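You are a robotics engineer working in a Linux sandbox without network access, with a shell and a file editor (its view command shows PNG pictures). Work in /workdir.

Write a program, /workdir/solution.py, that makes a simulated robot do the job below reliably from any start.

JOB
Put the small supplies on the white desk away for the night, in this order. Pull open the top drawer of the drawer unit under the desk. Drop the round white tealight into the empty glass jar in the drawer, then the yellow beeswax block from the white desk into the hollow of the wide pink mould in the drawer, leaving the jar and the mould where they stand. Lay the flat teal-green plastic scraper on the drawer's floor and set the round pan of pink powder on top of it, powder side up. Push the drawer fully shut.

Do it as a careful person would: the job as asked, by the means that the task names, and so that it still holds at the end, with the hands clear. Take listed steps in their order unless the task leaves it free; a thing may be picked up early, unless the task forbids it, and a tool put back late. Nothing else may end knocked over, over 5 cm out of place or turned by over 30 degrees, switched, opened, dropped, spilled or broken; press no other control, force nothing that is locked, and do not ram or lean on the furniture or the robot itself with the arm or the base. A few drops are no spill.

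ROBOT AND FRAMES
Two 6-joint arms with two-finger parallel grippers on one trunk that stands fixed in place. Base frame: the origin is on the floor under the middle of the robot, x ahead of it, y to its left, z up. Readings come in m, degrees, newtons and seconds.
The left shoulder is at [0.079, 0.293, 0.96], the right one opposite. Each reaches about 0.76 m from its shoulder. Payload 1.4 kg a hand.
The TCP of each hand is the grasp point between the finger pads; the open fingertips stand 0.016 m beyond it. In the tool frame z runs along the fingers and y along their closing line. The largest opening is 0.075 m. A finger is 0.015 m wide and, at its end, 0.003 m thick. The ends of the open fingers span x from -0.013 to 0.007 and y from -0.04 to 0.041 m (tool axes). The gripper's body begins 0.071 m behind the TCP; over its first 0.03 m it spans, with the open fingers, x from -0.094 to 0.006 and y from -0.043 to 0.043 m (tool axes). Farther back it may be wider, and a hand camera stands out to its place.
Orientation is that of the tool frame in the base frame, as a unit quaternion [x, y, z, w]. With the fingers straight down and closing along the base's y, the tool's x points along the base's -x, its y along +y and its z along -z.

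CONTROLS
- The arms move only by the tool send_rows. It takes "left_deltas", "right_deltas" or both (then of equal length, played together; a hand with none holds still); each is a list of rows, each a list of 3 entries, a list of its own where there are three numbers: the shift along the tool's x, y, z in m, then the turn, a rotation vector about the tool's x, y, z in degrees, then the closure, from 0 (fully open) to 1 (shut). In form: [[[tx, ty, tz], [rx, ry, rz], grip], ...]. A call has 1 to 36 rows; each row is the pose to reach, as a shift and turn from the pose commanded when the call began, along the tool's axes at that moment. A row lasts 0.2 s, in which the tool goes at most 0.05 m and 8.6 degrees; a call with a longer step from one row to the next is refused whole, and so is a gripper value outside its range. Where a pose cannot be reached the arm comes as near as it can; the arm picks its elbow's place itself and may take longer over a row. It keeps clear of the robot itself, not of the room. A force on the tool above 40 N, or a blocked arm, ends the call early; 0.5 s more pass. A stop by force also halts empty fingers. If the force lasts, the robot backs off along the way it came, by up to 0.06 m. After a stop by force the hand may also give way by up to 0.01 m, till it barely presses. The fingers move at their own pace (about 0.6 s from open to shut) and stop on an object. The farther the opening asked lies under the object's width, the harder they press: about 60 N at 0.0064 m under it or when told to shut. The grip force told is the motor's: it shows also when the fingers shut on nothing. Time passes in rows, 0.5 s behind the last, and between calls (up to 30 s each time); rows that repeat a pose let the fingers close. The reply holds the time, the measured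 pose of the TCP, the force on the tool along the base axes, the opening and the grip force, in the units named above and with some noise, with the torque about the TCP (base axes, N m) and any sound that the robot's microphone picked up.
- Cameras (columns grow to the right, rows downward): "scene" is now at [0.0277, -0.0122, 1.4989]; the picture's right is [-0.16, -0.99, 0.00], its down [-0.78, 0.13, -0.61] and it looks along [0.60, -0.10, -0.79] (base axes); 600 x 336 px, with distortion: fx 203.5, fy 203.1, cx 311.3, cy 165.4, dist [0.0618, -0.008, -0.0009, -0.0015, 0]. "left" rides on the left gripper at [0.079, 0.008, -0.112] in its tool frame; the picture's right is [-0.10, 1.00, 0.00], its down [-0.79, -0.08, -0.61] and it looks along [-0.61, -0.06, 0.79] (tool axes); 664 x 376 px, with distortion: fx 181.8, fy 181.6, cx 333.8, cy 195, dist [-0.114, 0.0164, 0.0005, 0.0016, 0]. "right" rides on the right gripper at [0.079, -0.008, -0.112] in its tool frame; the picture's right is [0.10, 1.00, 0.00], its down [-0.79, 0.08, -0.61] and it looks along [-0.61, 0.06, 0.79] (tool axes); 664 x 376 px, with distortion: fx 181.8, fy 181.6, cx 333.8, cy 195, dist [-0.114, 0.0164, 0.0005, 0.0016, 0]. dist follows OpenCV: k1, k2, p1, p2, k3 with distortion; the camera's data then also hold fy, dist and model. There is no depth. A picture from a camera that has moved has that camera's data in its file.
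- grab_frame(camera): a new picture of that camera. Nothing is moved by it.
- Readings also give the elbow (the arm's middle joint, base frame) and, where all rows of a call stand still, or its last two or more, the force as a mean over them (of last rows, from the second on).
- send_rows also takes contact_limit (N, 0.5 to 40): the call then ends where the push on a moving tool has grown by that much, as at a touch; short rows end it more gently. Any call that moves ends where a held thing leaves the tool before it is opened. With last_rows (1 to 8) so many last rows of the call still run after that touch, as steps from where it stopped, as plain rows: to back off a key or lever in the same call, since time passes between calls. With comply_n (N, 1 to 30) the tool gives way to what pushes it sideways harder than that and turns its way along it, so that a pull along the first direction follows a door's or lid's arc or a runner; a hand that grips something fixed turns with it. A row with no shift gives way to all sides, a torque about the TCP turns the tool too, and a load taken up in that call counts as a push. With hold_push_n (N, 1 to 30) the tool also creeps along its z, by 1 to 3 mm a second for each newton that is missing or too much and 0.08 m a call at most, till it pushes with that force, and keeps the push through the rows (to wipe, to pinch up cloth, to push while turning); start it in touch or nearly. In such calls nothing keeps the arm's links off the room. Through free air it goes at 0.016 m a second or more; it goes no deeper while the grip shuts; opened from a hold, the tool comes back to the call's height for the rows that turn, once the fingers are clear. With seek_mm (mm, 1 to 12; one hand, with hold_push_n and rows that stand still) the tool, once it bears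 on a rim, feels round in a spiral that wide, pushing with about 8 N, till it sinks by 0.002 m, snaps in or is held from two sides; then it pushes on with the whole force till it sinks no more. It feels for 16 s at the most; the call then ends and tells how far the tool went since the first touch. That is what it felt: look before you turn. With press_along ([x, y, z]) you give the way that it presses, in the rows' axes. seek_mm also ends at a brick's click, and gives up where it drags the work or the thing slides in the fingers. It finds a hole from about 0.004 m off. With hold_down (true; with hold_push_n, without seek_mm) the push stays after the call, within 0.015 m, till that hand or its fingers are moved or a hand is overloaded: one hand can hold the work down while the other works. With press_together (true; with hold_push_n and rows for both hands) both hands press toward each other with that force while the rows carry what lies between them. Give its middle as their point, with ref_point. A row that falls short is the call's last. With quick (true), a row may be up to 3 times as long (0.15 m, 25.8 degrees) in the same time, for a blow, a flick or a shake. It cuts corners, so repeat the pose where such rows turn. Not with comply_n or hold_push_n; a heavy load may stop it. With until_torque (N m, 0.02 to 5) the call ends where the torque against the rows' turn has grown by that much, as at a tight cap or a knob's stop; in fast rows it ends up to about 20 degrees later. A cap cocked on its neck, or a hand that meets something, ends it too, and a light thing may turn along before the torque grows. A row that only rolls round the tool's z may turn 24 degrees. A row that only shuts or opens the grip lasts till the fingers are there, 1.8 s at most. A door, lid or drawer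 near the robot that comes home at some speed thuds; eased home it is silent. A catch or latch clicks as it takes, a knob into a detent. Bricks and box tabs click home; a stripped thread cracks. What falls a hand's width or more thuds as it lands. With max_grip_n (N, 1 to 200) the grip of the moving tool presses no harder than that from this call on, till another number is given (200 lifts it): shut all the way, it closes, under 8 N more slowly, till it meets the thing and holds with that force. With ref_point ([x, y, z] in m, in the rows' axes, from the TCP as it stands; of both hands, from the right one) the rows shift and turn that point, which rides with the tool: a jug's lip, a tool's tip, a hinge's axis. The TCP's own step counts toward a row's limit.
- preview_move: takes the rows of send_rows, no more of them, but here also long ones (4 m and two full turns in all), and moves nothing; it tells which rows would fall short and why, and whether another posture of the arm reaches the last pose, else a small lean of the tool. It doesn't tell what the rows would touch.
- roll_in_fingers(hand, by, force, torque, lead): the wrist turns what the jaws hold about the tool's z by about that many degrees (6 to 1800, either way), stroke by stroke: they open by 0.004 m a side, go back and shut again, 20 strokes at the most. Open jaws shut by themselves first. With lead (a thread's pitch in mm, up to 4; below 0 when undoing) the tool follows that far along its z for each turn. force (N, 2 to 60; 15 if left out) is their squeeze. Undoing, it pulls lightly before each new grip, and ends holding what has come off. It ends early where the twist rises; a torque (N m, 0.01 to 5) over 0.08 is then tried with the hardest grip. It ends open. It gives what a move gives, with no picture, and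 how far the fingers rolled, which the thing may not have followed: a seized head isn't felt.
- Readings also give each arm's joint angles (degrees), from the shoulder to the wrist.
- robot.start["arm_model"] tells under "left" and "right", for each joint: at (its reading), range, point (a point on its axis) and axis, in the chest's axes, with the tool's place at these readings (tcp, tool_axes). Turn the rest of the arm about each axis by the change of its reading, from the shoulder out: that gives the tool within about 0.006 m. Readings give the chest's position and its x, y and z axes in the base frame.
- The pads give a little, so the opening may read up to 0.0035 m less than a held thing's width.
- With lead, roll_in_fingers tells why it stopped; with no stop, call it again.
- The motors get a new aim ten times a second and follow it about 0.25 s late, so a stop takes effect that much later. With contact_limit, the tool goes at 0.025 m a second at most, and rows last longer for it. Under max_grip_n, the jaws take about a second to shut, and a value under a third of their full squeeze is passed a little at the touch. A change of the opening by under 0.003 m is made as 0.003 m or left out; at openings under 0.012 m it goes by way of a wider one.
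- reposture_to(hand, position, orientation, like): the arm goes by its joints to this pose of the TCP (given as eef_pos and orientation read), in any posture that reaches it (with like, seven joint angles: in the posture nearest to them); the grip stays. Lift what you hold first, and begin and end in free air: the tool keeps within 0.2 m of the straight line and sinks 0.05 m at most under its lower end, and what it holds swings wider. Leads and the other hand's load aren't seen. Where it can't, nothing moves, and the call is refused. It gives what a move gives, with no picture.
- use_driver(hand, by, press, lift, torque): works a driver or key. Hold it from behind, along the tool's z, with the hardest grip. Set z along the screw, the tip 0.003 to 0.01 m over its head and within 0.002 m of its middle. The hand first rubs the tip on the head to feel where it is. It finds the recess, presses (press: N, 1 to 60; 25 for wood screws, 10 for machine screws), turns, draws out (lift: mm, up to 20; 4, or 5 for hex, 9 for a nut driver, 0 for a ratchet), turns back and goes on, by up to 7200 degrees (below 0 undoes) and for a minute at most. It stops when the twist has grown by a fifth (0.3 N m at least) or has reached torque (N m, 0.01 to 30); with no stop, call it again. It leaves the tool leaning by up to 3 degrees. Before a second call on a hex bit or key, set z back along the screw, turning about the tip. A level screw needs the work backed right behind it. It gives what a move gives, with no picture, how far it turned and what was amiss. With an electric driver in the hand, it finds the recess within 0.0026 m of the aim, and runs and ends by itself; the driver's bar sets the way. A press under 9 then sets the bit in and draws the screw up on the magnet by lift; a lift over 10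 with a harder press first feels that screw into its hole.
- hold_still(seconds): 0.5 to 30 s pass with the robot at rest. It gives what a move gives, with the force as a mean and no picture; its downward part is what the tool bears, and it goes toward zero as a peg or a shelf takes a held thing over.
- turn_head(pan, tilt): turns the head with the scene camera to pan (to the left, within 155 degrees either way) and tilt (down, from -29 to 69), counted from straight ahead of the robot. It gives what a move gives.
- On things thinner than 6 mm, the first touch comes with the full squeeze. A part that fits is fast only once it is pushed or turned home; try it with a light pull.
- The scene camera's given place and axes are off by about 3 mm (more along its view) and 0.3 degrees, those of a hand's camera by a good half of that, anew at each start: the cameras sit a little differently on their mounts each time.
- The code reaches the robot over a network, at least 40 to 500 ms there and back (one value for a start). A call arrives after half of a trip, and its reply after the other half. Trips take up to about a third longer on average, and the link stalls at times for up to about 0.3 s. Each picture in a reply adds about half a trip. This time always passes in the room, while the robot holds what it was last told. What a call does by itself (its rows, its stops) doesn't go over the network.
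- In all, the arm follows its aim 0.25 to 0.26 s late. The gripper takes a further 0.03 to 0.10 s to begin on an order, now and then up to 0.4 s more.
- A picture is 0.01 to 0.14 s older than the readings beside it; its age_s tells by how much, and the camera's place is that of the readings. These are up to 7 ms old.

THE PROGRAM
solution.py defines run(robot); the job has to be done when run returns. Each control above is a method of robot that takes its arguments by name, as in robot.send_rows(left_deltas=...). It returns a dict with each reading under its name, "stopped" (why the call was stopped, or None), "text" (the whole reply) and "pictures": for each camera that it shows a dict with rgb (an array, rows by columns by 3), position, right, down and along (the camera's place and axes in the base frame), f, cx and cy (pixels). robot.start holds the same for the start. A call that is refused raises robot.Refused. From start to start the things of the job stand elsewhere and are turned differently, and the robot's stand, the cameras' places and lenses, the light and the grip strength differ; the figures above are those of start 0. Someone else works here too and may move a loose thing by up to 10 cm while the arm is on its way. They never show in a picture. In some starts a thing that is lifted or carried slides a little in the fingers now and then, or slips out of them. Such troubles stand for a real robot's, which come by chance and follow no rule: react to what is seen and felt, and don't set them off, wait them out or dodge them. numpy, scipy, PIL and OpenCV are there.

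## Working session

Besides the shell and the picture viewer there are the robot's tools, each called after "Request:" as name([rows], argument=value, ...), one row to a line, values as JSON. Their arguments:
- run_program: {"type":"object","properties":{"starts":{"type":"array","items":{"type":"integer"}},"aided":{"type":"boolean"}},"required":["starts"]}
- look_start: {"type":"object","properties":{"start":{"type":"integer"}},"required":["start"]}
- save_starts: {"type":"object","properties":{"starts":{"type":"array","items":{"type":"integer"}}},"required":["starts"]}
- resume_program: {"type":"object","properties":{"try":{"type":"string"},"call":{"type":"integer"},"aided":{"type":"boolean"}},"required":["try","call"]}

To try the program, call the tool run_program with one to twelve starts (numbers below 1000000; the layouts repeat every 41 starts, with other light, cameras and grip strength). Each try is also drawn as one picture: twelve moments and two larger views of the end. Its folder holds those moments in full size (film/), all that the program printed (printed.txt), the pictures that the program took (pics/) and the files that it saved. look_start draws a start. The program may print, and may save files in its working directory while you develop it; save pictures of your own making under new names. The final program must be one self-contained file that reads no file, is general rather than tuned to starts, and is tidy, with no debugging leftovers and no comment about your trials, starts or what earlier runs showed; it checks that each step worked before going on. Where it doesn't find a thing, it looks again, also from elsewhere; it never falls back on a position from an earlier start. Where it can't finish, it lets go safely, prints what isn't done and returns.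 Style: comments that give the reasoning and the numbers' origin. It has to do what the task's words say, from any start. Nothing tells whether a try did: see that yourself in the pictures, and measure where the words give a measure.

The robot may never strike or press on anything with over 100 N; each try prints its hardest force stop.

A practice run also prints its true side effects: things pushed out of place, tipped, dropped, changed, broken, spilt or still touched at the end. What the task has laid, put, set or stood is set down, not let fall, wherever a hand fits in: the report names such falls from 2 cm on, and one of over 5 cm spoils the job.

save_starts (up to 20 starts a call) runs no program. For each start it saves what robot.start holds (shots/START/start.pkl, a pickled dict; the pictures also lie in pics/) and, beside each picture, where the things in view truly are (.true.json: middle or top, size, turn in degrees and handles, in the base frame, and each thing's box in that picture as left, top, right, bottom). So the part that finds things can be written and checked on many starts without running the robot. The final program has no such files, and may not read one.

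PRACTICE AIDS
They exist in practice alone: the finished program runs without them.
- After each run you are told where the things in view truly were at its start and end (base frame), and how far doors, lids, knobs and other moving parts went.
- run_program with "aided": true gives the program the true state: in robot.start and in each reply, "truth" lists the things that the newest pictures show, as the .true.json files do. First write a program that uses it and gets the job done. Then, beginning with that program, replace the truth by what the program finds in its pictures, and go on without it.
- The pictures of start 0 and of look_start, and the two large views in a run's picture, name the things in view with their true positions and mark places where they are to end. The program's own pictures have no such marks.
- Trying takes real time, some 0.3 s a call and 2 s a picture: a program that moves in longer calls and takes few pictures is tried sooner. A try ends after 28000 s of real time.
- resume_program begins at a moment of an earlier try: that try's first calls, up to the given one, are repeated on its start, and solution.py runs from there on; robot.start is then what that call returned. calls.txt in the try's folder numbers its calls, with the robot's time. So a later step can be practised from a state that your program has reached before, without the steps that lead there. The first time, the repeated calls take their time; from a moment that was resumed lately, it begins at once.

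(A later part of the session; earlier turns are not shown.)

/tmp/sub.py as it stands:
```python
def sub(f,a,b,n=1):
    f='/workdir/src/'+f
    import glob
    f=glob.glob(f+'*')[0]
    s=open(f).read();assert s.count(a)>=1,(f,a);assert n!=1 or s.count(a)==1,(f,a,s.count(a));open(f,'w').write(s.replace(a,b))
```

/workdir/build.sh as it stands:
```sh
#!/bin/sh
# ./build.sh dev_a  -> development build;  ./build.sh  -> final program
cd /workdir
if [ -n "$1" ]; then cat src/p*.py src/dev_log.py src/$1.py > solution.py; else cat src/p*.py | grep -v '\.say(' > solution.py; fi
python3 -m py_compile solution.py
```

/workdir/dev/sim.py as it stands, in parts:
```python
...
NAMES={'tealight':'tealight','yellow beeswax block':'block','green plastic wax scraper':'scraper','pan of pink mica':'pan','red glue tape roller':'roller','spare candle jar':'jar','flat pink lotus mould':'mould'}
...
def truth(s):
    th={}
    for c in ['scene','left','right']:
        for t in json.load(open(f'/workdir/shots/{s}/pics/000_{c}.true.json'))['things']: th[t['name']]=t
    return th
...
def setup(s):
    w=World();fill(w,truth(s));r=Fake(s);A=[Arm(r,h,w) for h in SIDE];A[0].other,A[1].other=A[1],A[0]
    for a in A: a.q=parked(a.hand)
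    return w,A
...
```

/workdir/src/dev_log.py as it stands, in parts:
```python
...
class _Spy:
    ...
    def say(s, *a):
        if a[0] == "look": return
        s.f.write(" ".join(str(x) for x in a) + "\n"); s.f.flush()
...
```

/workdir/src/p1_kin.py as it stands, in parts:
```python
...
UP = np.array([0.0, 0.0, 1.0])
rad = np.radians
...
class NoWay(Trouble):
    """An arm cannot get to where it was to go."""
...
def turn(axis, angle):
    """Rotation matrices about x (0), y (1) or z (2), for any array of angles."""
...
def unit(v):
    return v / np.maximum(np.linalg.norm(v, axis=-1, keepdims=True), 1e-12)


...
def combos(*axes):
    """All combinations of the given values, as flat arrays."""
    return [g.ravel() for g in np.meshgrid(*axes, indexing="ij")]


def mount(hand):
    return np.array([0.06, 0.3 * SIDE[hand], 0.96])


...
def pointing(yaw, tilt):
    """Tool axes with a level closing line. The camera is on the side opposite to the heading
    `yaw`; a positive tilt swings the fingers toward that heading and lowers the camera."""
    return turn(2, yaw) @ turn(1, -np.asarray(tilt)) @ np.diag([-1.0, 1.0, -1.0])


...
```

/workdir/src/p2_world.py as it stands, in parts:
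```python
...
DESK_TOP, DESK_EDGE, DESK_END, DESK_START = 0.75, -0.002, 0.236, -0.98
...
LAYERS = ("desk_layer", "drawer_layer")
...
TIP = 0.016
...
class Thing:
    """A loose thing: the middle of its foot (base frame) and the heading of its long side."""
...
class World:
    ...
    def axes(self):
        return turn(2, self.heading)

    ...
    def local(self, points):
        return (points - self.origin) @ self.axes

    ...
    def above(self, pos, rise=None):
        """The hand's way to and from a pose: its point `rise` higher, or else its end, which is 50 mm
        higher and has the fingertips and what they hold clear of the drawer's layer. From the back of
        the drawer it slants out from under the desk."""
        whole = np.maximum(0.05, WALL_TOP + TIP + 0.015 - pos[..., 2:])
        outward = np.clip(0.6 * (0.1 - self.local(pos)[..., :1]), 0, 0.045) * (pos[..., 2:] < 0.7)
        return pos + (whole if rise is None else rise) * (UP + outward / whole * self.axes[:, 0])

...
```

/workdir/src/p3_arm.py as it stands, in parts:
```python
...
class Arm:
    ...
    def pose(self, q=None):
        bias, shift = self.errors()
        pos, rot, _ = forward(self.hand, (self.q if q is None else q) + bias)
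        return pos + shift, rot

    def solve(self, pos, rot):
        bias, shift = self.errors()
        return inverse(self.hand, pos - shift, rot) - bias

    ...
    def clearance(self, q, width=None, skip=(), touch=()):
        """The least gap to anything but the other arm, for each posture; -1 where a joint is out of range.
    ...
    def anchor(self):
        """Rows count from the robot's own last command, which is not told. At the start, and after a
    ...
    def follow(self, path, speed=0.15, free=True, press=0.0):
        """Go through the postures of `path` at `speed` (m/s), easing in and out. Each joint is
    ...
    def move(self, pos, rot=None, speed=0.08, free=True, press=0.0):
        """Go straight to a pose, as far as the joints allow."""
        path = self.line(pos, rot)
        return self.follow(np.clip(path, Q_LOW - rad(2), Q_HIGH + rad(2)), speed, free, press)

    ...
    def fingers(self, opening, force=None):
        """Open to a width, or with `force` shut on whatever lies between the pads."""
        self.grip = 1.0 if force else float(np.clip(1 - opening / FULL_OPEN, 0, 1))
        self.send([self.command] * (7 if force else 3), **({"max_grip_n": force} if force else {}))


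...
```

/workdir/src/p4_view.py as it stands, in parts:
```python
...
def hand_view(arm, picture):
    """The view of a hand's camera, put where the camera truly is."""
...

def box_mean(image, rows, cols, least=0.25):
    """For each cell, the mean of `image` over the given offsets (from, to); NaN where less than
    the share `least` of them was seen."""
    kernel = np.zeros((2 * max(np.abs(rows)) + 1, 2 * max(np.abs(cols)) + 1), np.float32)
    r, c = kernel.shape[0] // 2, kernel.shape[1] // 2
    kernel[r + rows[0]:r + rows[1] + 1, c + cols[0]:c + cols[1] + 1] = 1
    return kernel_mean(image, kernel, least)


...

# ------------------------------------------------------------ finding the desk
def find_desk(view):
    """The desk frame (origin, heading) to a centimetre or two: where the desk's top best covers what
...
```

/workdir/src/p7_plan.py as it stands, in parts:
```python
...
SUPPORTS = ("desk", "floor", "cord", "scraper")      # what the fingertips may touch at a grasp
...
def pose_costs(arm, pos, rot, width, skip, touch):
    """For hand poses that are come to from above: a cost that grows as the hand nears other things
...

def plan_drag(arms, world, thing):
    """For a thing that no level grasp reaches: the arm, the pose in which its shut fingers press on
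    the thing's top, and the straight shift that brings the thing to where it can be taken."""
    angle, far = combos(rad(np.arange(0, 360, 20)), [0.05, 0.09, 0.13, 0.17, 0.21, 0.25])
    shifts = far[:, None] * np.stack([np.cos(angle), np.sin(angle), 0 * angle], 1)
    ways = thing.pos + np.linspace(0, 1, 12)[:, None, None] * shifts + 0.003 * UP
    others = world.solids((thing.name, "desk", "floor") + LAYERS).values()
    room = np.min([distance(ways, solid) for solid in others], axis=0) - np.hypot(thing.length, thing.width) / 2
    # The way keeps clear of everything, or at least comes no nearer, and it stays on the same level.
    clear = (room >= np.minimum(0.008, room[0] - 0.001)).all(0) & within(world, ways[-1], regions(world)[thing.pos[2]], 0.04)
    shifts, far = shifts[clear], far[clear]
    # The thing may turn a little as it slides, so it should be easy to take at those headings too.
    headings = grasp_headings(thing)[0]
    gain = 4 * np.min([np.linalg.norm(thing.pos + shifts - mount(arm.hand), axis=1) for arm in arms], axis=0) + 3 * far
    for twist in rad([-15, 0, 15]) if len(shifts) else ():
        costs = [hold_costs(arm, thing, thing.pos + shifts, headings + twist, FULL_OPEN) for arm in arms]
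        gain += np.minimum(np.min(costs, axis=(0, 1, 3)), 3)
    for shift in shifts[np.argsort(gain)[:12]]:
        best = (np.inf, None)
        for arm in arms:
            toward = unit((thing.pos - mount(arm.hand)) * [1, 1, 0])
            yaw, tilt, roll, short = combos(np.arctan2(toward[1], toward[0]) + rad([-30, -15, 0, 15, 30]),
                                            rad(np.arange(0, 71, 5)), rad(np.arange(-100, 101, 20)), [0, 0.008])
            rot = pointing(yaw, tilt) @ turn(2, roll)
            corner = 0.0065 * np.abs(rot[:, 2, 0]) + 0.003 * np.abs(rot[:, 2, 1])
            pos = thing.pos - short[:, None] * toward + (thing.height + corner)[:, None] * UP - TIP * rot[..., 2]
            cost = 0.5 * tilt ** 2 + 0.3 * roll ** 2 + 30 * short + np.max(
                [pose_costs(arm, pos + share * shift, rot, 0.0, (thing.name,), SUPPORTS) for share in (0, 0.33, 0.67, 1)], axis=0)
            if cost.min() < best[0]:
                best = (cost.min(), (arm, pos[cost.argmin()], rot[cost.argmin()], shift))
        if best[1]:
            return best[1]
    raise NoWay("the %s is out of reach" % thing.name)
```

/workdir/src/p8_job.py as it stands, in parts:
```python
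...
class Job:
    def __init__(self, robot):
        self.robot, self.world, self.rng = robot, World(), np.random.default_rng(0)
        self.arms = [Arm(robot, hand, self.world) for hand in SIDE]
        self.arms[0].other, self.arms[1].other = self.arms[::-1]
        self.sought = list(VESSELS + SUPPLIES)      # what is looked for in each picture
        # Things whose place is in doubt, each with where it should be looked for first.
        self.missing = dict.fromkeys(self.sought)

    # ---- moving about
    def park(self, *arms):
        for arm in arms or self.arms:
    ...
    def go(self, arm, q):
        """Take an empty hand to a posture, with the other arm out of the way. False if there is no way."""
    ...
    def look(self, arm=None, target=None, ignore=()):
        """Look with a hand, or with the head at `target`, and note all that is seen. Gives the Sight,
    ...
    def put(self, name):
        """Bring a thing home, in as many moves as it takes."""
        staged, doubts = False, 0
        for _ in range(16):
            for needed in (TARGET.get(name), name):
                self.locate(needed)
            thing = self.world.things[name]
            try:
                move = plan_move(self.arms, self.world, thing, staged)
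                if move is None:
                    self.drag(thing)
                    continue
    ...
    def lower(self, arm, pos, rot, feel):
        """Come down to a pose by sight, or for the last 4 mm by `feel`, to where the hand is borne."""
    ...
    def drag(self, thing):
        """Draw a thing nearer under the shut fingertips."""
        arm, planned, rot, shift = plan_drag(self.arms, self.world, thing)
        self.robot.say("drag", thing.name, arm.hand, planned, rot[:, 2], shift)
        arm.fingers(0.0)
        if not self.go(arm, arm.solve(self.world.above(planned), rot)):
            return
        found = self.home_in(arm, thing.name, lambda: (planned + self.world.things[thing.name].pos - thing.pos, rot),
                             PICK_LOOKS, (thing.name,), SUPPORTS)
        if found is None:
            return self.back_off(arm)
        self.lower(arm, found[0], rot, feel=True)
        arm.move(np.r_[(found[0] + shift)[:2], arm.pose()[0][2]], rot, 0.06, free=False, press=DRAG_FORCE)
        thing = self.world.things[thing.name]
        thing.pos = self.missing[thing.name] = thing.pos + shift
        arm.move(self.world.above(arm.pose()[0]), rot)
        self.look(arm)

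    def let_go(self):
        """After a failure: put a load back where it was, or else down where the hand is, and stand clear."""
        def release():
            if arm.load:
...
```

```bash
cd /workdir && cat > src/dev_d.py <<'E'
def run(robot):
    robot = _Spy(robot); job = Job(robot); w = job.world; rows = []
    try:
        for arm in job.arms: arm.anchor()
        job.find_desk()
        arm = job.arms[0]; job.hand_view(arm)
        name = "block" if abs(w.things["scraper"].pos[0] - 0.0) > 0 and np.linalg.norm((w.things["scraper"].pos - mount("left"))[:2]) < 0.625 else "scraper"
        full = {v: k for k, v in NAMES.items()}[name]
        def true():
            t = robot.truth[full]; return np.r_[t["centre"][:2], DESK_TOP], t["yaw"]
        first = true()[0]; toward = unit((first - mount("left")) * [1, 1, 0]); yaw = np.arctan2(toward[1], toward[0])
        arm.fingers(0.0)
        configs = [(t, r, f, v) for t, r in ((40, 0), (45, 45), (45, 90), (65, 90), (65, 45)) for f, v in ((1.5, 0.06), (4, 0.06), (4, 0.2), (9, 0.06))]
        for tilt, roll, force, speed in configs:
          for rep in range(2):
            here = true()[0]; w.things[name] = thing = Thing(name, here, rad(true()[1]))
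            way = toward * (-1 if (here - first) @ toward > -0.025 else 1)
            rot = pointing(yaw, rad(tilt)) @ turn(2, rad(roll))
            low = min([(np.array([x, y, TIP]) for x in (-0.0065, 0.0065) for y in (-0.003, 0.003))][0], key=lambda p: (rot @ p)[2])
            pos = here + thing.height * UP - rot @ low
            if arm.clearance(arm.solve(pos, rot), 0.0, (name,) + LAYERS, SUPPORTS) < 0.001: robot.say("skip", tilt, roll); break
            if not job.go(arm, arm.solve(w.above(pos), rot)): break
            job.look(arm)
            pos = w.things[name].pos + thing.height * UP - rot @ low
            job.lower(arm, pos, rot, feel=True)
            p0, t0 = arm.pose()[0], true()
            arm.follow(arm.q[None], free=False, press=force)
            p1, t1, f1 = arm.pose()[0], true(), arm.force
            arm.move(p1 + 0.06 * way, rot, speed, free=False, press=force)
            p2, t2 = arm.pose()[0], true()
            line = "t%d r%d F%.1f v%.2f %s | press: hand %s thing %.0f | hand %.0f thing %.0f dz %.0f turn %.0f F%s" % (tilt, roll, force, speed, "in " if way @ toward < 0 else "out", np.round(1000 * (p1 - p0)), 1000 * (t1[0] - t0[0]) @ way,
                  1000 * (p2 - p1) @ way, 1000 * (t2[0] - t1[0]) @ way, 1000 * (p2 - p1)[2], t2[1] - t1[1], arm.force)
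            robot.say("R", line)
            arm.move(w.above(arm.pose()[0]), rot)
    except Exception: print(_tb.format_exc()[-600:]); robot.say(_tb.format_exc())
E
./build.sh dev_d
```

```text
(no output)
```

Request:
run_program(starts=[10,27], aided=true)

```text
start 10: the program ran to its end; ended at 824 s after 561 calls; force stops 0; side effects: wax block on the floor; picture: runs/022_start10/film.png
truly, at the start (base frame, m): top drawer unit drawer middle [0.84, 0.232, 0.554], slid to 0.0 (shut 0.0, open 0.535); tealight middle [0.508, 0.247, 0.758], turned 117.0 degrees; yellow beeswax block middle [0.633, 0.086, 0.758], turned 57.0 degrees; green plastic wax scraper middle [0.666, 0.298, 0.753], turned -8.0 degrees; pan of pink mica middle [0.607, 0.398, 0.756], turned 94.0 degrees
truly, at the end (base frame, m): top drawer unit drawer middle [0.84, 0.232, 0.554], slid to 0.0 (shut 0.0, open 0.535); yellow beeswax block middle [0.47, 0.066, 0.008], turned 168.0 degrees; green plastic wax scraper middle [0.666, 0.298, 0.753], turned -8.0 degrees; pan of pink mica middle [0.607, 0.398, 0.756], turned 94.0 degrees; red glue tape roller middle [0.794, 0.21, 0.758], turned -45.0 degrees
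truly, parts that move: top drawer unit drawer slides from 0 (shut) to 535 (open) mm: 0 at the start, 0 to 0 on the way, 0 at the end; dial turns from 0 (shut) to 355 (open) degrees: 0 at the start, 0 to 0 on the way, 0 at the end

start 27: the program ran to its end; ended at 609 s after 442 calls; force stops 0; side effects: none; picture: runs/022_start27/film.png
truly, at the start (base frame, m): top drawer unit drawer middle [0.84, 0.303, 0.554], slid to 0.0 (shut 0.0, open 0.535); tealight middle [0.611, 0.308, 0.758], turned 61.0 degrees; yellow beeswax block middle [0.65, 0.169, 0.758], turned -45.0 degrees; green plastic wax scraper middle [0.663, 0.513, 0.753], turned -149.0 degrees; pan of pink mica middle [0.521, 0.405, 0.756], turned -131.0 degrees
truly, at the end (base frame, m): top drawer unit drawer middle [0.84, 0.303, 0.554], slid to 0.0 (shut 0.0, open 0.535); tealight middle [0.611, 0.308, 0.758], turned 61.0 degrees; yellow beeswax block middle [0.65, 0.169, 0.758], turned -45.0 degrees; green plastic wax scraper middle [0.678, 0.508, 0.753], turned -134.0 degrees; pan of pink mica middle [0.521, 0.405, 0.756], turned -131.0 degrees; warming plate cord middle [0.811, 0.471, 0.757]; fan button middle [0.681, 0.739, 0.779], slid to -0.0 (shut 0.0, open 0.002); red glue tape roller middle [0.777, 0.298, 0.758], turned -45.0 degrees; blue hand fan middle [0.692, 0.759, 0.768], turned -29.0 degrees; fan rotor middle [0.716, 0.802, 0.768], turned to 0.0 degrees (shut 0.0, open 360.0); dial middle [0.983, 0.431, 0.798], turned to 0.0 degrees (shut 0.0, open 355.0); kitchen timer middle [0.983, 0.431, 0.767], turned -45.0 degrees; cream wick case middle [0.97, 0.678, 0.765], turned -58.0 degrees; wick case lid middle [0.971, 0.681, 0.785], turned to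 -0.0 degrees (shut 0.0, open 125.0); warming plate middle [0.512, 0.885, 0.804], turned -43.0 degrees; white paper tissue middle [1.001, 0.735, 0.75], its own corners [[0.959, 0.729, 0.75], [1.007, 0.693, 0.75], [1.043, 0.741, 0.75], [0.995, 0.777, 0.75]], 100% lying open
truly, parts that move: top drawer unit drawer slides from 0 (shut) to 535 (open) mm: 0 at the start, 0 to 0 on the way, 0 at the end; fan rotor turns from 0 (shut) to 360 (open) degrees: 0 at the start, 0 to 0 on the way, 0 at the end; dial turns from 0 (shut) to 355 (open) degrees: 0 at the start, 0 to 0 on the way, 0 at the end; wick case lid turns from 0 (shut) to 125 (open) degrees: -0 at the start, -0 to -0 on the way, -0 at the end; fan button slides from 0 (shut) to 2 (open) mm: -0 at the start, -0 to -0 on the way, -0 at the end; scale lamp key slides from 0 (shut) to 2 (open) mm: -0 at the start, -0 to -0 on the way, -0 at the end
```

```bash
cd /workdir && for s in 10 27; do grep -h '^R \|^skip\|^!!\|Error' runs/022_start$s/trace.txt | cut -c1-130; echo; done
```

```text
R t40 r0 F1.5 v0.06 in  | press: hand [ 0. -0. -1.] thing -1 | hand 56 thing 54 dz 0 turn 0 F[ 5.8 -2.6  0. ]
R t40 r0 F1.5 v0.06 out | press: hand [-0.  1. -1.] thing 0 | hand 59 thing 58 dz 1 turn 0 F[ 1.5 -0.5  3. ]
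R t40 r0 F4.0 v0.06 in  | press: hand [-0. -0. -2.] thing -1 | hand 54 thing 53 dz 0 turn 0 F[ 6.  -2.4  0.3]
R t40 r0 F4.0 v0.06 out | press: hand [-1. -1. -1.] thing 0 | hand 59 thing 59 dz 0 turn 0 F[-8.5  4.2  6.4]
R t40 r0 F4.0 v0.20 in  | press: hand [-1.  0. -1.] thing 0 | hand 53 thing 53 dz 1 turn 0 F[ 6.1 -3.2  1.5]
R t40 r0 F4.0 v0.20 out | press: hand [-1. -1. -2.] thing 0 | hand 62 thing 62 dz 1 turn 0 F[-7.6  2.5  5.5]
R t40 r0 F9.0 v0.06 in  | press: hand [-1.  0. -4.] thing 0 | hand 51 thing 49 dz 1 turn 0 F[ 5.3 -1.9  4.1]
R t40 r0 F9.0 v0.06 in  | press: hand [-1. -0. -3.] thing 0 | hand 49 thing 48 dz 1 turn 0 F[ 5.  -1.3  3.1]
!! 109  ['heard: thud']
R t45 r45 F1.5 v0.06 out | press: hand [-6.  3. -7.] thing 0 | hand 55 thing 0 dz -8 turn 0 F[-3.9  1.9  2.7]
R t45 r45 F1.5 v0.06 out | press: hand [-3.  1. -5.] thing 0 | hand 54 thing 0 dz -7 turn 0 F[-3.1  3.   2.2]
R t45 r45 F4.0 v0.06 out | press: hand [-13.   6. -15.] thing 0 | hand 44 thing 0 dz -20 turn 0 F[-2.4  2.5  3.8]
R t45 r45 F4.0 v0.06 out | press: hand [-14.   7. -16.] thing 0 | hand 46 thing 0 dz -20 turn 0 F[-3.8  2.2  2.9]
R t45 r45 F4.0 v0.20 out | press: hand [-12.   6. -14.] thing 0 | hand 45 thing 0 dz -22 turn 0 F[-3.6  1.6  2.6]
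R t45 r45 F4.0 v0.20 out | press: hand [-13.   7. -16.] thing 0 | hand 43 thing 0 dz -20 turn 0 F[-2.1  1.6  1.2]
R t45 r45 F9.0 v0.06 out | press: hand [-30.  12. -35.] thing 0 | hand 21 thing 0 dz -40 turn 0 F[-1.7  0.5  2.3]
R t45 r45 F9.0 v0.06 out | press: hand [-36.  17. -38.] thing 0 | hand 21 thing 0 dz -39 turn 0 F[-2.8  2.1  3.5]
R t45 r90 F1.5 v0.06 out | press: hand [-6.  2. -6.] thing 0 | hand 55 thing 0 dz -8 turn 0 F[-1.8  0.8  2.2]
R t45 r90 F1.5 v0.06 out | press: hand [-5.  2. -8.] thing 0 | hand 55 thing 0 dz -7 turn 0 F[-2.   0.   3.3]
R t45 r90 F4.0 v0.06 out | press: hand [-16.   7. -16.] thing 0 | hand 44 thing 0 dz -21 turn 0 F[-3.2  0.8  3.4]
R t45 r90 F4.0 v0.06 out | press: hand [-14.   7. -15.] thing 0 | hand 44 thing 0 dz -20 turn 0 F[-3.5  2.6  4.3]
R t45 r90 F4.0 v0.20 out | press: hand [-15.   7. -20.] thing 0 | hand 43 thing 0 dz -21 turn 0 F[-0.5 -0.2  1. ]
R t45 r90 F4.0 v0.20 out | press: hand [-14.   6. -17.] thing 0 | hand 45 thing 0 dz -21 turn 0 F[-2.9  1.2  1.9]
R t45 r90 F9.0 v0.06 out | press: hand [-35.  16. -39.] thing 0 | hand 24 thing 0 dz -41 turn 0 F[-2.3  1.3  3.3]
R t45 r90 F9.0 v0.06 out | press: hand [-34.  16. -38.] thing 0 | hand 21 thing 0 dz -42 turn 0 F[-2.2  2.   5.3]
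R t65 r90 F1.5 v0.06 out | press: hand [-3. -0. -4.] thing 0 | hand 54 thing 0 dz -8 turn 0 F[-2.9  2.   4.9]
R t65 r90 F1.5 v0.06 out | press: hand [-5.  3. -7.] thing 0 | hand 55 thing 0 dz -8 turn 0 F[-1.1  1.8  2.2]
R t65 r90 F4.0 v0.06 out | press: hand [-11.   5. -17.] thing 0 | hand 47 thing 0 dz -21 turn 0 F[-1.8  0.2  2.2]
R t65 r90 F4.0 v0.06 out | press: hand [-10.   5. -19.] thing 0 | hand 45 thing 0 dz -23 turn 0 F[-1.3 -0.1  5.1]
R t65 r90 F4.0 v0.20 out | press: hand [-11.   5. -18.] thing 0 | hand 47 thing 0 dz -23 turn 0 F[-1.8  1.   3.2]
R t65 r90 F4.0 v0.20 out | press: hand [-11.   6. -20.] thing 0 | hand 46 thing 0 dz -22 turn 0 F[-0.8  0.   3.7]
R t65 r90 F9.0 v0.06 out | press: hand [-27.  14. -42.] thing 0 | hand 28 thing 0 dz -47 turn 0 F[-1.2  0.4  4.7]
R t65 r90 F9.0 v0.06 out | press: hand [-26.  14. -41.] thing 0 | hand 28 thing 0 dz -48 turn 0 F[-1.5  0.1  4.7]
R t65 r45 F1.5 v0.06 out | press: hand [-5.  2. -7.] thing 0 | hand 55 thing 0 dz -8 turn 0 F[-1.3  0.8  0.8]
R t65 r45 F1.5 v0.06 out | press: hand [-3.  3. -5.] thing 0 | hand 55 thing 0 dz -9 turn 0 F[-3.5  0.9  3.2]
R t65 r45 F4.0 v0.06 out | press: hand [-14.   7. -19.] thing 0 | hand 44 thing 0 dz -23 turn 0 F[-1.7  1.3  4.5]
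R t65 r45 F4.0 v0.06 out | press: hand [-12.   6. -17.] thing 0 | hand 45 thing 0 dz -22 turn 0 F[-2.3  0.4  3.2]
R t65 r45 F4.0 v0.20 out | press: hand [-13.   7. -18.] thing 0 | hand 45 thing 0 dz -22 turn 0 F[-1.2  0.   4.3]
R t65 r45 F4.0 v0.20 out | press: hand [-13.   7. -20.] thing 0 | hand 45 thing 0 dz -21 turn 0 F[-2.2  1.7  4.3]
R t65 r45 F9.0 v0.06 out | press: hand [-30.  17. -42.] thing 0 | hand 24 thing 0 dz -44 turn 0 F[-1.3  0.2  3.6]
R t65 r45 F9.0 v0.06 out | press: hand [-28.  17. -41.] thing 0 | hand 24 thing 0 dz -46 turn 0 F[-1.6  0.8  1.8]

R t40 r0 F1.5 v0.06 in  | press: hand [-0. -0. -1.] thing 0 | hand 60 thing 33 dz -3 turn 0 F[ 5.8  2.4 -0.6]
R t40 r0 F1.5 v0.06 out | press: hand [ 0.  0. -0.] thing 1 | hand 59 thing 40 dz 0 turn -1 F[-8.8 -3.2  2.9]
R t40 r0 F4.0 v0.06 in  | press: hand [-0.  0. -2.] thing 0 | hand 54 thing 42 dz 0 turn 0 F[5.2 1.2 0.7]
R t40 r0 F4.0 v0.06 out | press: hand [-0.  1. -1.] thing 0 | hand 60 thing 56 dz 0 turn 0 F[-8.4 -4.   6.5]
R t40 r0 F4.0 v0.20 in  | press: hand [ 2.  1. -0.] thing -4 | hand 64 thing 3 dz -12 turn 0 F[9.2 4.6 0.1]
skip 40 0
skip 40 0
R t45 r45 F1.5 v0.06 in  | press: hand [-1. -1.  1.] thing 1 | hand 59 thing 37 dz -0 turn 0 F[ 6.2  2.4 -1.2]
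R t45 r45 F1.5 v0.06 in  | press: hand [-0.  0. -1.] thing 0 | hand 63 thing 28 dz -4 turn -1 F[ 5.2  1.1 -1.9]
R t45 r45 F4.0 v0.06 in  | press: hand [-1.  0. -2.] thing 0 | hand 57 thing 40 dz -0 turn 0 F[ 4.   2.1 -0.3]
R t45 r45 F4.0 v0.06 out | press: hand [-1. -0. -2.] thing 0 | hand 63 thing 22 dz -1 turn 0 F[-8.  -2.3  5.5]
R t45 r45 F4.0 v0.20 out | press: hand [-0. -1. -2.] thing 0 | hand 62 thing 37 dz -0 turn 1 F[-10.8  -3.9   7. ]
R t45 r45 F4.0 v0.20 in  | press: hand [-0. -0. -2.] thing -1 | hand 58 thing 39 dz -1 turn 0 F[ 7.   1.7 -0.7]
R t45 r45 F9.0 v0.06 out | press: hand [-1. -0. -4.] thing 0 | hand 63 thing 19 dz -4 turn 1 F[-9.6 -2.1  9.7]
R t45 r45 F9.0 v0.06 out | press: hand [-2.  2. -4.] thing 0 | hand 61 thing 16 dz -5 turn 0 F[-6.5 -1.9  9.8]
R t45 r90 F1.5 v0.06 in  | press: hand [-0.  0. -1.] thing 0 | hand 60 thing 39 dz -1 turn 2 F[ 3.9  1.6 -1.9]
R t45 r90 F1.5 v0.06 out | press: hand [-0. -0. -0.] thing 0 | hand 60 thing 51 dz -0 turn 0 F[-5.1 -1.7  3.2]
R t45 r90 F4.0 v0.06 in  | press: hand [-0. -1. -2.] thing 0 | hand 59 thing 39 dz -0 turn 2 F[4.  2.1 0.9]
R t45 r90 F4.0 v0.06 out | press: hand [-1. -1. -2.] thing 0 | hand 61 thing 60 dz -0 turn 1 F[-7.6 -2.8  5.5]
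R t45 r90 F4.0 v0.20 in  | press: hand [-1.  0. -3.] thing -0 | hand 57 thing 36 dz 0 turn 1 F[ 6.   2.4 -1. ]
R t45 r90 F4.0 v0.20 in  | press: hand [-1. -0. -2.] thing 0 | hand 58 thing 46 dz 1 turn 1 F[3.7 1.7 0.3]
R t45 r90 F9.0 v0.06 out | press: hand [-2. -0. -4.] thing 0 | hand 62 thing 18 dz -2 turn 0 F[-4.7 -1.3  9.2]
R t45 r90 F9.0 v0.06 out | press: hand [-1. -1. -4.] thing 0 | hand 64 thing 23 dz -0 turn 3 F[-4.6 -1.1 10.2]
skip 65 90
skip 65 90
skip 65 90
skip 65 90
R t65 r45 F1.5 v0.06 out | press: hand [-1.  0. -1.] thing -0 | hand 60 thing 52 dz 0 turn 0 F[-6.1 -1.7  3.6]
R t65 r45 F1.5 v0.06 in  | press: hand [-0. -0. -1.] thing 0 | hand 63 thing 15 dz -6 turn 0 F[ 3.5  1.6 -3.6]
R t65 r45 F4.0 v0.06 in  | press: hand [-1. -1. -2.] thing 0 | hand 58 thing 52 dz 1 turn 0 F[ 3.3  1.8 -0.3]
R t65 r45 F4.0 v0.06 out | press: hand [-1.  0. -2.] thing -1 | hand 60 thing 60 dz 0 turn 0 F[-5.3 -1.6  5.6]
R t65 r45 F4.0 v0.20 in  | press: hand [-0. -0. -2.] thing 0 | hand 58 thing 52 dz 1 turn 0 F[ 4.8  1.7 -2.2]
R t65 r45 F4.0 v0.20 out | press: hand [-1.  0. -2.] thing -0 | hand 60 thing 59 dz -0 turn 0 F[-4.8 -2.8  6. ]
R t65 r45 F9.0 v0.06 in  | press: hand [-2.  0. -5.] thing 0 | hand 57 thing 53 dz 1 turn 0 F[6.2 2.4 2.7]
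R t65 r45 F9.0 v0.06 out | press: hand [-3. -0. -5.] thing -1 | hand 61 thing 56 dz -1 turn 0 F[-5.6 -2.   9.3]
```

```bash
cd /workdir && python3 - <<'E'
s=open('src/dev_d.py').read()
import re
s=re.sub(r'        name = "block" if.*\n','        name = "block"\n',s)
s=re.sub(r'        configs = .*\n','        configs = [(t, r, 4, 0.06) for t in (40, 50, 60, 70) for r in (0, 20, 45, 70, 90, -45)]\n',s)
s=s.replace("way = toward * (-1 if (here - first) @ toward > -0.025 else 1)","side = w.axes[:, 1]; way = side * (-1 if (here - first) @ side > -0.02 else 1)")
s=s.replace("0.06 * way","0.04 * way")
s=s.replace("p0, t0 = arm.pose()[0], true()","p0, t0 = arm.pose()[0], true(); off = 1000 * (p0 + rot @ low - t0[0])")
s=s.replace('robot.say("R", line)','robot.say("R", line.split("F[")[0], np.round(off))')
open('src/dev_d.py','w').write(s)
E
./build.sh dev_d; python3 - <<'E'
exec(open('/workdir/dev/sim.py').read())
for s in (12,17,24,0):
    w,A=setup(s);print(s,{n:w.local(t.pos)[:2] for n,t in w.things.items()})
E
```

```text
12 {'tealight': array([-0.122, -0.253]), 'block': array([-0.091, -0.041]), 'scraper': array([-0.288, -0.28 ]), 'pan': array([-0.235, -0.381])}
17 {'tealight': array([-0.171, -0.337]), 'block': array([-0.077, -0.009]), 'scraper': array([-0.285, -0.209]), 'pan': array([-0.023, -0.236])}
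24 {'tealight': array([-0.038, -0.005]), 'block': array([-0.138,  0.119]), 'scraper': array([-0.266, -0.069]), 'pan': array([-0.074, -0.139])}
0 {'tealight': array([-0.025, -0.236]), 'block': array([-0.224, -0.111]), 'scraper': array([-0.282, -0.187]), 'pan': array([-0.175, -0.296])}
```

Request:
run_program(starts=[12,24], aided=true)

```text
start 12: the program ran to its end; ended at 722 s after 519 calls; force stops 0; side effects: none; picture: runs/023_start12/film.png
truly, at the start (base frame, m): top drawer unit drawer middle [0.84, 0.161, 0.554], slid to 0.0 (shut 0.0, open 0.535); tealight middle [0.552, 0.231, 0.758], turned 149.0 degrees; yellow beeswax block middle [0.68, 0.059, 0.758], turned -56.0 degrees; green plastic wax scraper middle [0.651, 0.368, 0.753], turned 146.0 degrees; pan of pink mica middle [0.542, 0.402, 0.756], turned -41.0 degrees
truly, at the end (base frame, m): top drawer unit drawer middle [0.84, 0.161, 0.554], slid to 0.0 (shut 0.0, open 0.535); yellow beeswax block middle [0.662, 0.077, 0.758], turned -93.0 degrees; green plastic wax scraper middle [0.651, 0.368, 0.753], turned 146.0 degrees; red glue tape roller middle [0.751, 0.182, 0.758], turned -45.0 degrees; warming plate cord middle [0.805, 0.325, 0.757]; dial middle [0.983, 0.29, 0.798], turned to 0.0 degrees (shut 0.0, open 355.0); kitchen timer middle [0.983, 0.29, 0.767], turned -45.0 degrees; warming plate plug middle [1.083, 0.152, 0.807], turned -45.0 degrees
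truly, parts that move: top drawer unit drawer slides from 0 (shut) to 535 (open) mm: 0 at the start, 0 to 0 on the way, 0 at the end; dial turns from 0 (shut) to 355 (open) degrees: 0 at the start, 0 to 0 on the way, 0 at the end; middle drawer unit drawer slides from 0 (shut) to 535 (open) mm: 0 at the start, 0 to 0 on the way, 0 at the end

start 24: the program ran to its end; ended at 937 s after 536 calls; force stops 0; side effects: none; picture: runs/023_start24/film.png
truly, at the start (base frame, m): top drawer unit drawer middle [0.53, 0.658, 0.554], slid to 0.0 (shut 0.0, open 0.535); tealight middle [0.525, 0.42, 0.758], turned -101.0 degrees; yellow beeswax block middle [0.649, 0.52, 0.758], turned -8.0 degrees; green plastic wax scraper middle [0.461, 0.648, 0.753], turned 155.0 degrees; pan of pink mica middle [0.391, 0.456, 0.756], turned -53.0 degrees; fan button middle [0.109, 0.854, 0.779], slid to -0.0 (shut 0.0, open 0.002); warming plate cord middle [0.39, 0.749, 0.757]; blue hand fan middle [0.103, 0.875, 0.768], turned 16.0 degrees; warming plate middle [-0.113, 0.838, 0.804], turned 2.0 degrees; fan rotor middle [0.089, 0.923, 0.768], turned to 0.0 degrees (shut 0.0, open 360.0)
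truly, at the end (base frame, m): top drawer unit drawer middle [0.53, 0.658, 0.554], slid to 0.0 (shut 0.0, open 0.535); tealight middle [0.507, 0.413, 0.758], turned -89.0 degrees; yellow beeswax block middle [0.6, 0.547, 0.758], turned -8.0 degrees; pan of pink mica middle [0.391, 0.456, 0.756], turned -53.0 degrees; red glue tape roller middle [0.697, 0.61, 0.758], turned 0.0 degrees; warming plate cord middle [0.39, 0.749, 0.757]; warming plate plug middle [0.708, 0.824, 0.807], turned 0.0 degrees; dial middle [0.54, 0.85, 0.798], turned to 0.0 degrees (shut 0.0, open 355.0); kitchen timer middle [0.54, 0.85, 0.767], turned 0.0 degrees
truly, parts that move: top drawer unit drawer slides from 0 (shut) to 535 (open) mm: 0 at the start, 0 to 0 on the way, 0 at the end; fan button slides from 0 (shut) to 2 (open) mm: -0 at the start, -0 to -0 on the way, -0 at the end; fan rotor turns from 0 (shut) to 360 (open) degrees: 0 at the start, 0 to 0 on the way, 0 at the end; dial turns from 0 (shut) to 355 (open) degrees: 0 at the start, 0 to 0 on the way, 0 at the end; middle drawer unit drawer slides from 0 (shut) to 535 (open) mm: 0 at the start, 0 to 0 on the way, 0 at the end
```

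```bash
cd /workdir && for s in 12 24; do grep -h '^R \|^skip\|^!!\|Error' runs/023_start$s/trace.txt | cut -c1-130 | sed 's/F4.0 v0.06//; s/| press.*thing -*[0-9]* | hand/hand/'; echo; done
```

```text
R t40 r45  in  hand 31 thing 25 dz 0 turn 0  [ 1.  1. 12.]
R t40 r45  out hand 38 thing 33 dz -0 turn 1  [-5.  2. 13.]
R t40 r70  in  hand 32 thing 26 dz 0 turn 0  [-5.  2. 10.]
R t40 r70  in  hand 33 thing 30 dz 1 turn 0  [-7.  1. 10.]
R t40 r90  out hand 37 thing 36 dz -0 turn 1  [-5.  1. 10.]
R t40 r90  in  hand 33 thing 33 dz 1 turn 1  [-5.  0. 12.]
R t40 r-45  out hand 38 thing 36 dz -0 turn 0  [-5.  3. 12.]
R t40 r-45  in  hand 34 thing 27 dz 1 turn -1  [-6.  3.  9.]
R t50 r0  out hand 39 thing 3 dz -7 turn 1  [-6.  3. 12.]
R t50 r0  out hand 37 thing -1 dz -9 turn 0  [-5.  1. 14.]
R t50 r20  out hand 37 thing 3 dz -10 turn -1  [-6.  0. 12.]
R t50 r20  out hand 38 thing 3 dz -9 turn 1  [-6.  2. 12.]
R t50 r45  out hand 38 thing 2 dz -8 turn -1  [-6.  1. 11.]
R t50 r45  out hand 35 thing -10 dz -14 turn -26  [-5.  1. 12.]
R t50 r70  out hand 35 thing 4 dz -4 turn -1  [-5. -0. 12.]
R t50 r70  out hand 35 thing 4 dz -4 turn -2  [-4.  1. 12.]
R t50 r90  out hand 36 thing 9 dz -2 turn 0  [-3. -0. 14.]
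R t50 r90  out hand 36 thing 7 dz -3 turn -2  [-4.  0. 14.]
R t50 r-45  out hand 36 thing 1 dz -7 turn -3  [-5.  1. 11.]
R t50 r-45  out hand 35 thing 1 dz -7 turn -3  [-6.  1. 11.]
skip 60 0
R t60 r20  out hand 36 thing 1 dz -5 turn -1  [-5.  1. 13.]
R t60 r20  out hand 36 thing 5 dz -5 turn -1  [-4.  2. 12.]
R t60 r45  out hand 37 thing 8 dz -3 turn 0  [-4.  1. 12.]
R t60 r45  out hand 37 thing 8 dz -3 turn -1  [-5.  0. 12.]
R t60 r70  out hand 37 thing 29 dz -0 turn 1  [-4.  1. 12.]
R t60 r70  in  hand 36 thing 26 dz 1 turn 0  [-4.  1. 13.]
R t60 r90  out hand 37 thing 30 dz -0 turn 0  [-3.  2. 14.]
R t60 r90  in  hand 37 thing 29 dz 1 turn 0  [-4.  2. 13.]
R t60 r-45  out hand 38 thing 8 dz -3 turn -1  [-3.  3. 12.]
R t60 r-45  out hand 36 thing 6 dz -4 turn 0  [-4.  4. 11.]
skip 70 0
skip 70 20
skip 70 45
R t70 r70  out hand 37 thing 32 dz -0 turn 1  [-3. -1. 14.]
R t70 r70  in  hand 48 thing 21 dz -14 turn 0  [-2. -0. 17.]
R t70 r90  out hand 37 thing 28 dz 0 turn 1  [-2.  2. 15.]
R t70 r90  in  hand 39 thing 33 dz 1 turn 0  [-2.  0. 14.]
R t70 r-45  out hand 39 thing 33 dz -1 turn -1  [-4.  2. 13.]
R t70 r-45  in  hand 39 thing 29 dz 0 turn 0  [-1.  2. 17.]

R t40 r0  in  hand 33 thing 28 dz 0 turn 0  [ 2.  4. 16.]
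R t40 r0  out hand 39 thing 36 dz 0 turn 1  [-3.  0. 15.]
R t40 r20  in  hand 32 thing 26 dz -0 turn 0  [-1. -1. 16.]
R t40 r20  in  hand 34 thing 29 dz 0 turn -1  [-2. -1. 15.]
R t40 r45  out hand 39 thing 38 dz 0 turn 0  [-5. -0. 12.]
R t40 r45  in  hand 33 thing 29 dz 1 turn 0  [-5. -1. 13.]
R t40 r70  out hand 39 thing 38 dz -0 turn 1  [-5. -0. 11.]
R t40 r70  in  hand 34 thing 30 dz 0 turn -1  [-6. -1. 11.]
R t40 r90  in  hand 35 thing 34 dz 0 turn 1  [-4. -4. 12.]
R t40 r90  out hand 40 thing 39 dz 0 turn 1  [-3. -1. 13.]
R t40 r-45  in  hand 35 thing 31 dz 0 turn 0  [-4.  0. 15.]
R t40 r-45  out hand 40 thing 38 dz 0 turn 0  [-4.  2. 13.]
R t50 r0  in  hand 45 thing 0 dz -15 turn 0  [-2.  0. 14.]
R t50 r0  in  hand 45 thing 0 dz -15 turn 0  [-3.  1. 15.]
R t50 r20  in  hand 44 thing 0 dz -15 turn 0  [-2. -1. 15.]
R t50 r20  in  hand 44 thing 0 dz -14 turn 0  [-1. -2. 15.]
R t50 r45  in  hand 45 thing 0 dz -14 turn 0  [-5. -1. 11.]
R t50 r45  in  hand 44 thing 1 dz -14 turn 0  [-4. -1. 12.]
R t50 r70  in  hand 48 thing 3 dz -13 turn 0  [-4. -1. 12.]
R t50 r70  in  hand 46 thing 8 dz -9 turn -1  [-3. -1. 12.]
R t50 r90  in  hand 46 thing 1 dz -15 turn 0  [-4. -2. 13.]
R t50 r90  in  hand 45 thing 2 dz -15 turn 0  [-4. -3. 13.]
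R t50 r-45  in  hand 45 thing 0 dz -14 turn 0  [-3. -0. 15.]
R t50 r-45  in  hand 44 thing 0 dz -15 turn 0  [-3.  0. 15.]
skip 60 0
R t60 r20  in  hand 45 thing 0 dz -13 turn 0  [-2. -2. 15.]
R t60 r20  in  hand 45 thing 0 dz -13 turn 0  [-2. -1. 14.]
R t60 r45  in  hand 46 thing 4 dz -15 turn 0  [-5. -1. 11.]
R t60 r45  in  hand 45 thing 3 dz -15 turn 0  [-3. -3. 12.]
R t60 r70  out hand 39 thing 36 dz 0 turn 0  [-4. -2. 12.]
R t60 r70  in  hand 36 thing 30 dz 0 turn 0  [-2. -2. 11.]
R t60 r90  in  hand 38 thing 34 dz 0 turn 0  [-3. -1. 13.]
R t60 r90  out hand 38 thing 34 dz -0 turn 0  [-1. -1. 14.]
R t60 r-45  in  hand 46 thing 5 dz -15 turn 0  [-4. -0. 14.]
R t60 r-45  out hand 38 thing 8 dz -3 turn 0  [-3. -0. 15.]
skip 70 0
skip 70 20
skip 70 45
R t70 r70  in  hand 38 thing 33 dz 0 turn -1  [-3. -1. 12.]
R t70 r70  out hand 37 thing 34 dz -0 turn 1  [-3. -1. 12.]
R t70 r90  in  hand 39 thing 36 dz 0 turn -1  [-3.  0. 13.]
skip 70 90
skip 70 -45
```

```bash
cd /workdir && cat > /tmp/e4.py <<'E'
exec(open('/tmp/sub.py').read())
sub('p7','''def plan_drag(arms, world, thing):
    """For a thing that no level grasp reaches: the arm, the pose in which its shut fingers press on
    the thing's top, and the straight shift that brings the thing to where it can be taken."""''','''def plan_drag(arms, world, thing, failed):
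    """For a thing that no level grasp reaches: the arm, the pose in which its shut fingers press on
    the thing's top, and the straight shift that brings the thing to where it can be taken. Slants
    of the hand that have `failed` (as the vertical in tool axes) are shunned."""''')
sub('p7','''            yaw, tilt, roll, short = combos(np.arctan2(toward[1], toward[0]) + rad([-30, -15, 0, 15, 30]),
                                            rad(np.arange(0, 71, 5)), rad(np.arange(-100, 101, 20)), [0, 0.008])
            rot = pointing(yaw, tilt) @ turn(2, roll)
            corner = 0.0065 * np.abs(rot[:, 2, 0]) + 0.003 * np.abs(rot[:, 2, 1])
            pos = thing.pos - short[:, None] * toward + (thing.height + corner)[:, None] * UP - TIP * rot[..., 2]
            cost = 0.5 * tilt ** 2 + 0.3 * roll ** 2 + 30 * short + np.max(
                [pose_costs(arm, pos + share * shift, rot, 0.0, (thing.name,), SUPPORTS) for share in (0, 0.33, 0.67, 1)], axis=0)
''','''            # The fingers are best set behind the middle: the thing cannot tip, and they have room to slide.
            spots = thing.pos + np.stack([-thing.width / 5 * unit(shift), np.zeros(3), -0.008 * toward])
            yaw, tilt, roll, spot = combos(np.arctan2(toward[1], toward[0]) + rad([-30, -15, 0, 15, 30]),
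                                           rad(np.arange(0, 71, 5)), rad(np.arange(-90, 91, 15)), np.arange(3))
            rot = pointing(yaw, tilt) @ turn(2, roll)
            edge, side, end = np.abs(rot[:, 2]).T
            pos = spots[spot] + (thing.height + 0.0065 * edge + 0.003 * side)[:, None] * UP - TIP * rot[..., 2]
            # Fingers take a thing along under their ends or their outer sides; on the corner between they slide off.
            slick = 2.0 * ((end < 0.75) & (side < 1.45 * end)) + sum(3.0 * (rot[:, 2] @ up > 0.97) for up in failed)
            cost = slick + 0.5 * tilt ** 2 + 0.1 * roll ** 2 + 0.2 * spot + np.max(
                [pose_costs(arm, pos + share * shift, rot, 0.0, (thing.name,), SUPPORTS) for share in (0, 0.33, 0.67, 1)], axis=0)
''')
sub('p8','''        arm, planned, rot, shift = plan_drag(self.arms, self.world, thing)
''','''        failed = [up for start, up in self.drags if np.linalg.norm(start - thing.pos) < 0.025]
        arm, planned, rot, shift = plan_drag(self.arms, self.world, thing, failed)
''')
sub('p8','''        thing = self.world.things[thing.name]
        thing.pos = self.missing[thing.name] = thing.pos + shift
        arm.move(self.world.above(arm.pose()[0]), rot)
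        self.look(arm)
''','''        arm.move(self.world.above(arm.pose()[0]), rot)
        thing = self.world.things[thing.name]
        self.drags.append((thing.pos, rot[2]))
        thing.pos = self.missing[thing.name] = thing.pos + 0.7 * shift      # it lags or is left behind
        self.look(target=thing.pos)
''')
sub('p8','''        self.missing = dict.fromkeys(self.sought)

''','''        self.missing = dict.fromkeys(self.sought)
        self.drags = []                 # where each drag began, and how the hand slanted

''')
sub('p8','for _ in range(16):','for _ in range(20):')
s=open('/workdir/src/p4_view.py').read()
i=s.index('def box_mean');j=s.index('# ------------------------------------------------------------ finding the desk')
open('/workdir/src/p4_view.py','w').write(s[:i]+s[j:])
E
python3 /tmp/e4.py; cat /tmp/t4.py
```

```text
exec(open('/workdir/dev/sim.py').read())
def job(s):
    w,A=setup(s)
    w.things['jar']=Thing('jar',w.point(-.38,.095,FLOOR_Z));w.things['mould']=Thing('mould',w.point(-.504,-.05,FLOOR_Z));w.things['pegs']=Thing('pegs',w.point(-.155,-.108,FLOOR_Z),w.heading,SZ['pegs'])
    w.slide_to(.535);out=[];t0=time.time()
    for n in ('tealight','block','scraper','pan'):
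        if n not in w.things: out.append(n+' unseen');continue
        t=w.things[n];staged=False;t.pos[2]=DESK_TOP
        for _ in range(4):
          try:
            m=plan_move(A,w,t,staged)
            if m is None:
                d=plan_drag(A,w,t)
                out.append(f"drag{n[0]} {d[0].hand[0]} {np.linalg.norm(d[3]):.2f} t{np.degrees(np.arccos(-d[2][2,2])):.0f}");t.pos=t.pos+d[3];continue
            out.append(f"{n[0]}{'' if m.final else '-stage'} {m.arm.hand[0]}{np.degrees(m.tilt):.0f}/{np.degrees(m.end_tilt):.0f}")
            t.pos=m.foot.copy();t.yaw+=m.end_heading-m.heading;staged=True
            if m.final: break
          except Trouble as e: out.append(str(e).upper());break
        if n in('tealight','block'): del w.things[n]
    return f"{s} {round(np.degrees(w.heading))} "+' | '.join(out)+' %.0fs'%(time.time()-t0)
import multiprocessing as mp
with mp.Pool(2) as p:
    for r in p.imap(job,[int(x) for x in sys.argv[1:]] or range(40)): print(r)
```

```bash
cd /workdir && cat > /tmp/e5.py <<'E'
exec(open('/tmp/sub.py').read())
sub('p7','''    for shift in shifts[np.argsort(gain)[:12]]:
        best = (np.inf, None)
        for arm''','''    best = (np.inf, None)
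    for shift in shifts[np.argsort(gain)[:12]]:
        for arm''')
sub('p7','''        if best[1]:
            return best[1]
    raise NoWay("the %s is out of reach" % thing.name)
''','''        if best[0] < 3:
            break
    if best[1] is None:
        raise NoWay("the %s is out of reach" % thing.name)
    return best[1]
''')
E
python3 /tmp/e5.py; sed -i 's/d=plan_drag(A,w,t)/d=plan_drag(A,w,t,[])/; s/t{np.degrees(np.arccos(-d\[2\]\[2,2\])):.0f}/{np.abs(d[2][2]).round(2)}/' /tmp/t4.py; python3 /tmp/t4.py 0 2 3 4 11 12 17 21 22 27 7 20
```

```text
0 -135 t r40/40 | dragb l 0.25 [0.17 0.62 0.77] | b r50/50 | drags l 0.25 [0.32 0.56 0.77] | s l30/30 | p l30/30 1s
2 -135 t l35/35 | b l40/40 | drags l 0.25 [0.43 0.75 0.5 ] | s l15/15 | p l15/15 1s
3 -135 t r45/45 | b r50/50 | drags l 0.25 [0.43 0.75 0.5 ] | s l30/30 | p l45/45 1s
4 -135 t r50/50 | b r60/60 | drags l 0.25 [0.43 0.75 0.5 ] | s l30/30 | p l30/30 1s
11 -90 t l20/20 | b l40/40 | drags l 0.05 [0. 0. 1.] | s l10/10 | p l0/0 1s
12 -135 t r65/65 | b r60/60 | s l35/35 | p l30/30 0s
17 -135 t-stage l15/15 | t r55/55 | b r60/60 | drags l 0.25 [0.45 0.45 0.77] | s l30/30 | p l30/30 1s
21 -135 t r55/55 | dragb r 0.17 [0.64 0.64 0.42] | b l45/45 | drags l 0.25 [0.43 0.75 0.5 ] | s l30/30 | p l30/30 1s
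22 135 t l65/65 | b r50/55 | drags r 0.21 [0.43 0.75 0.5 ] | s r25/25 | p l50/50 1s
27 -135 t l50/50 | b l45/45 | s l40/40 | p l20/20 0s
7 90 t r20/20 | b r40/40 | s r20/20 | p r45/45 0s
20 90 t r30/30 | b r45/45 | s r35/35 | p r50/50 0s
```

```bash
cd /workdir && ./build.sh dev_a
```

```text
(no output)
```

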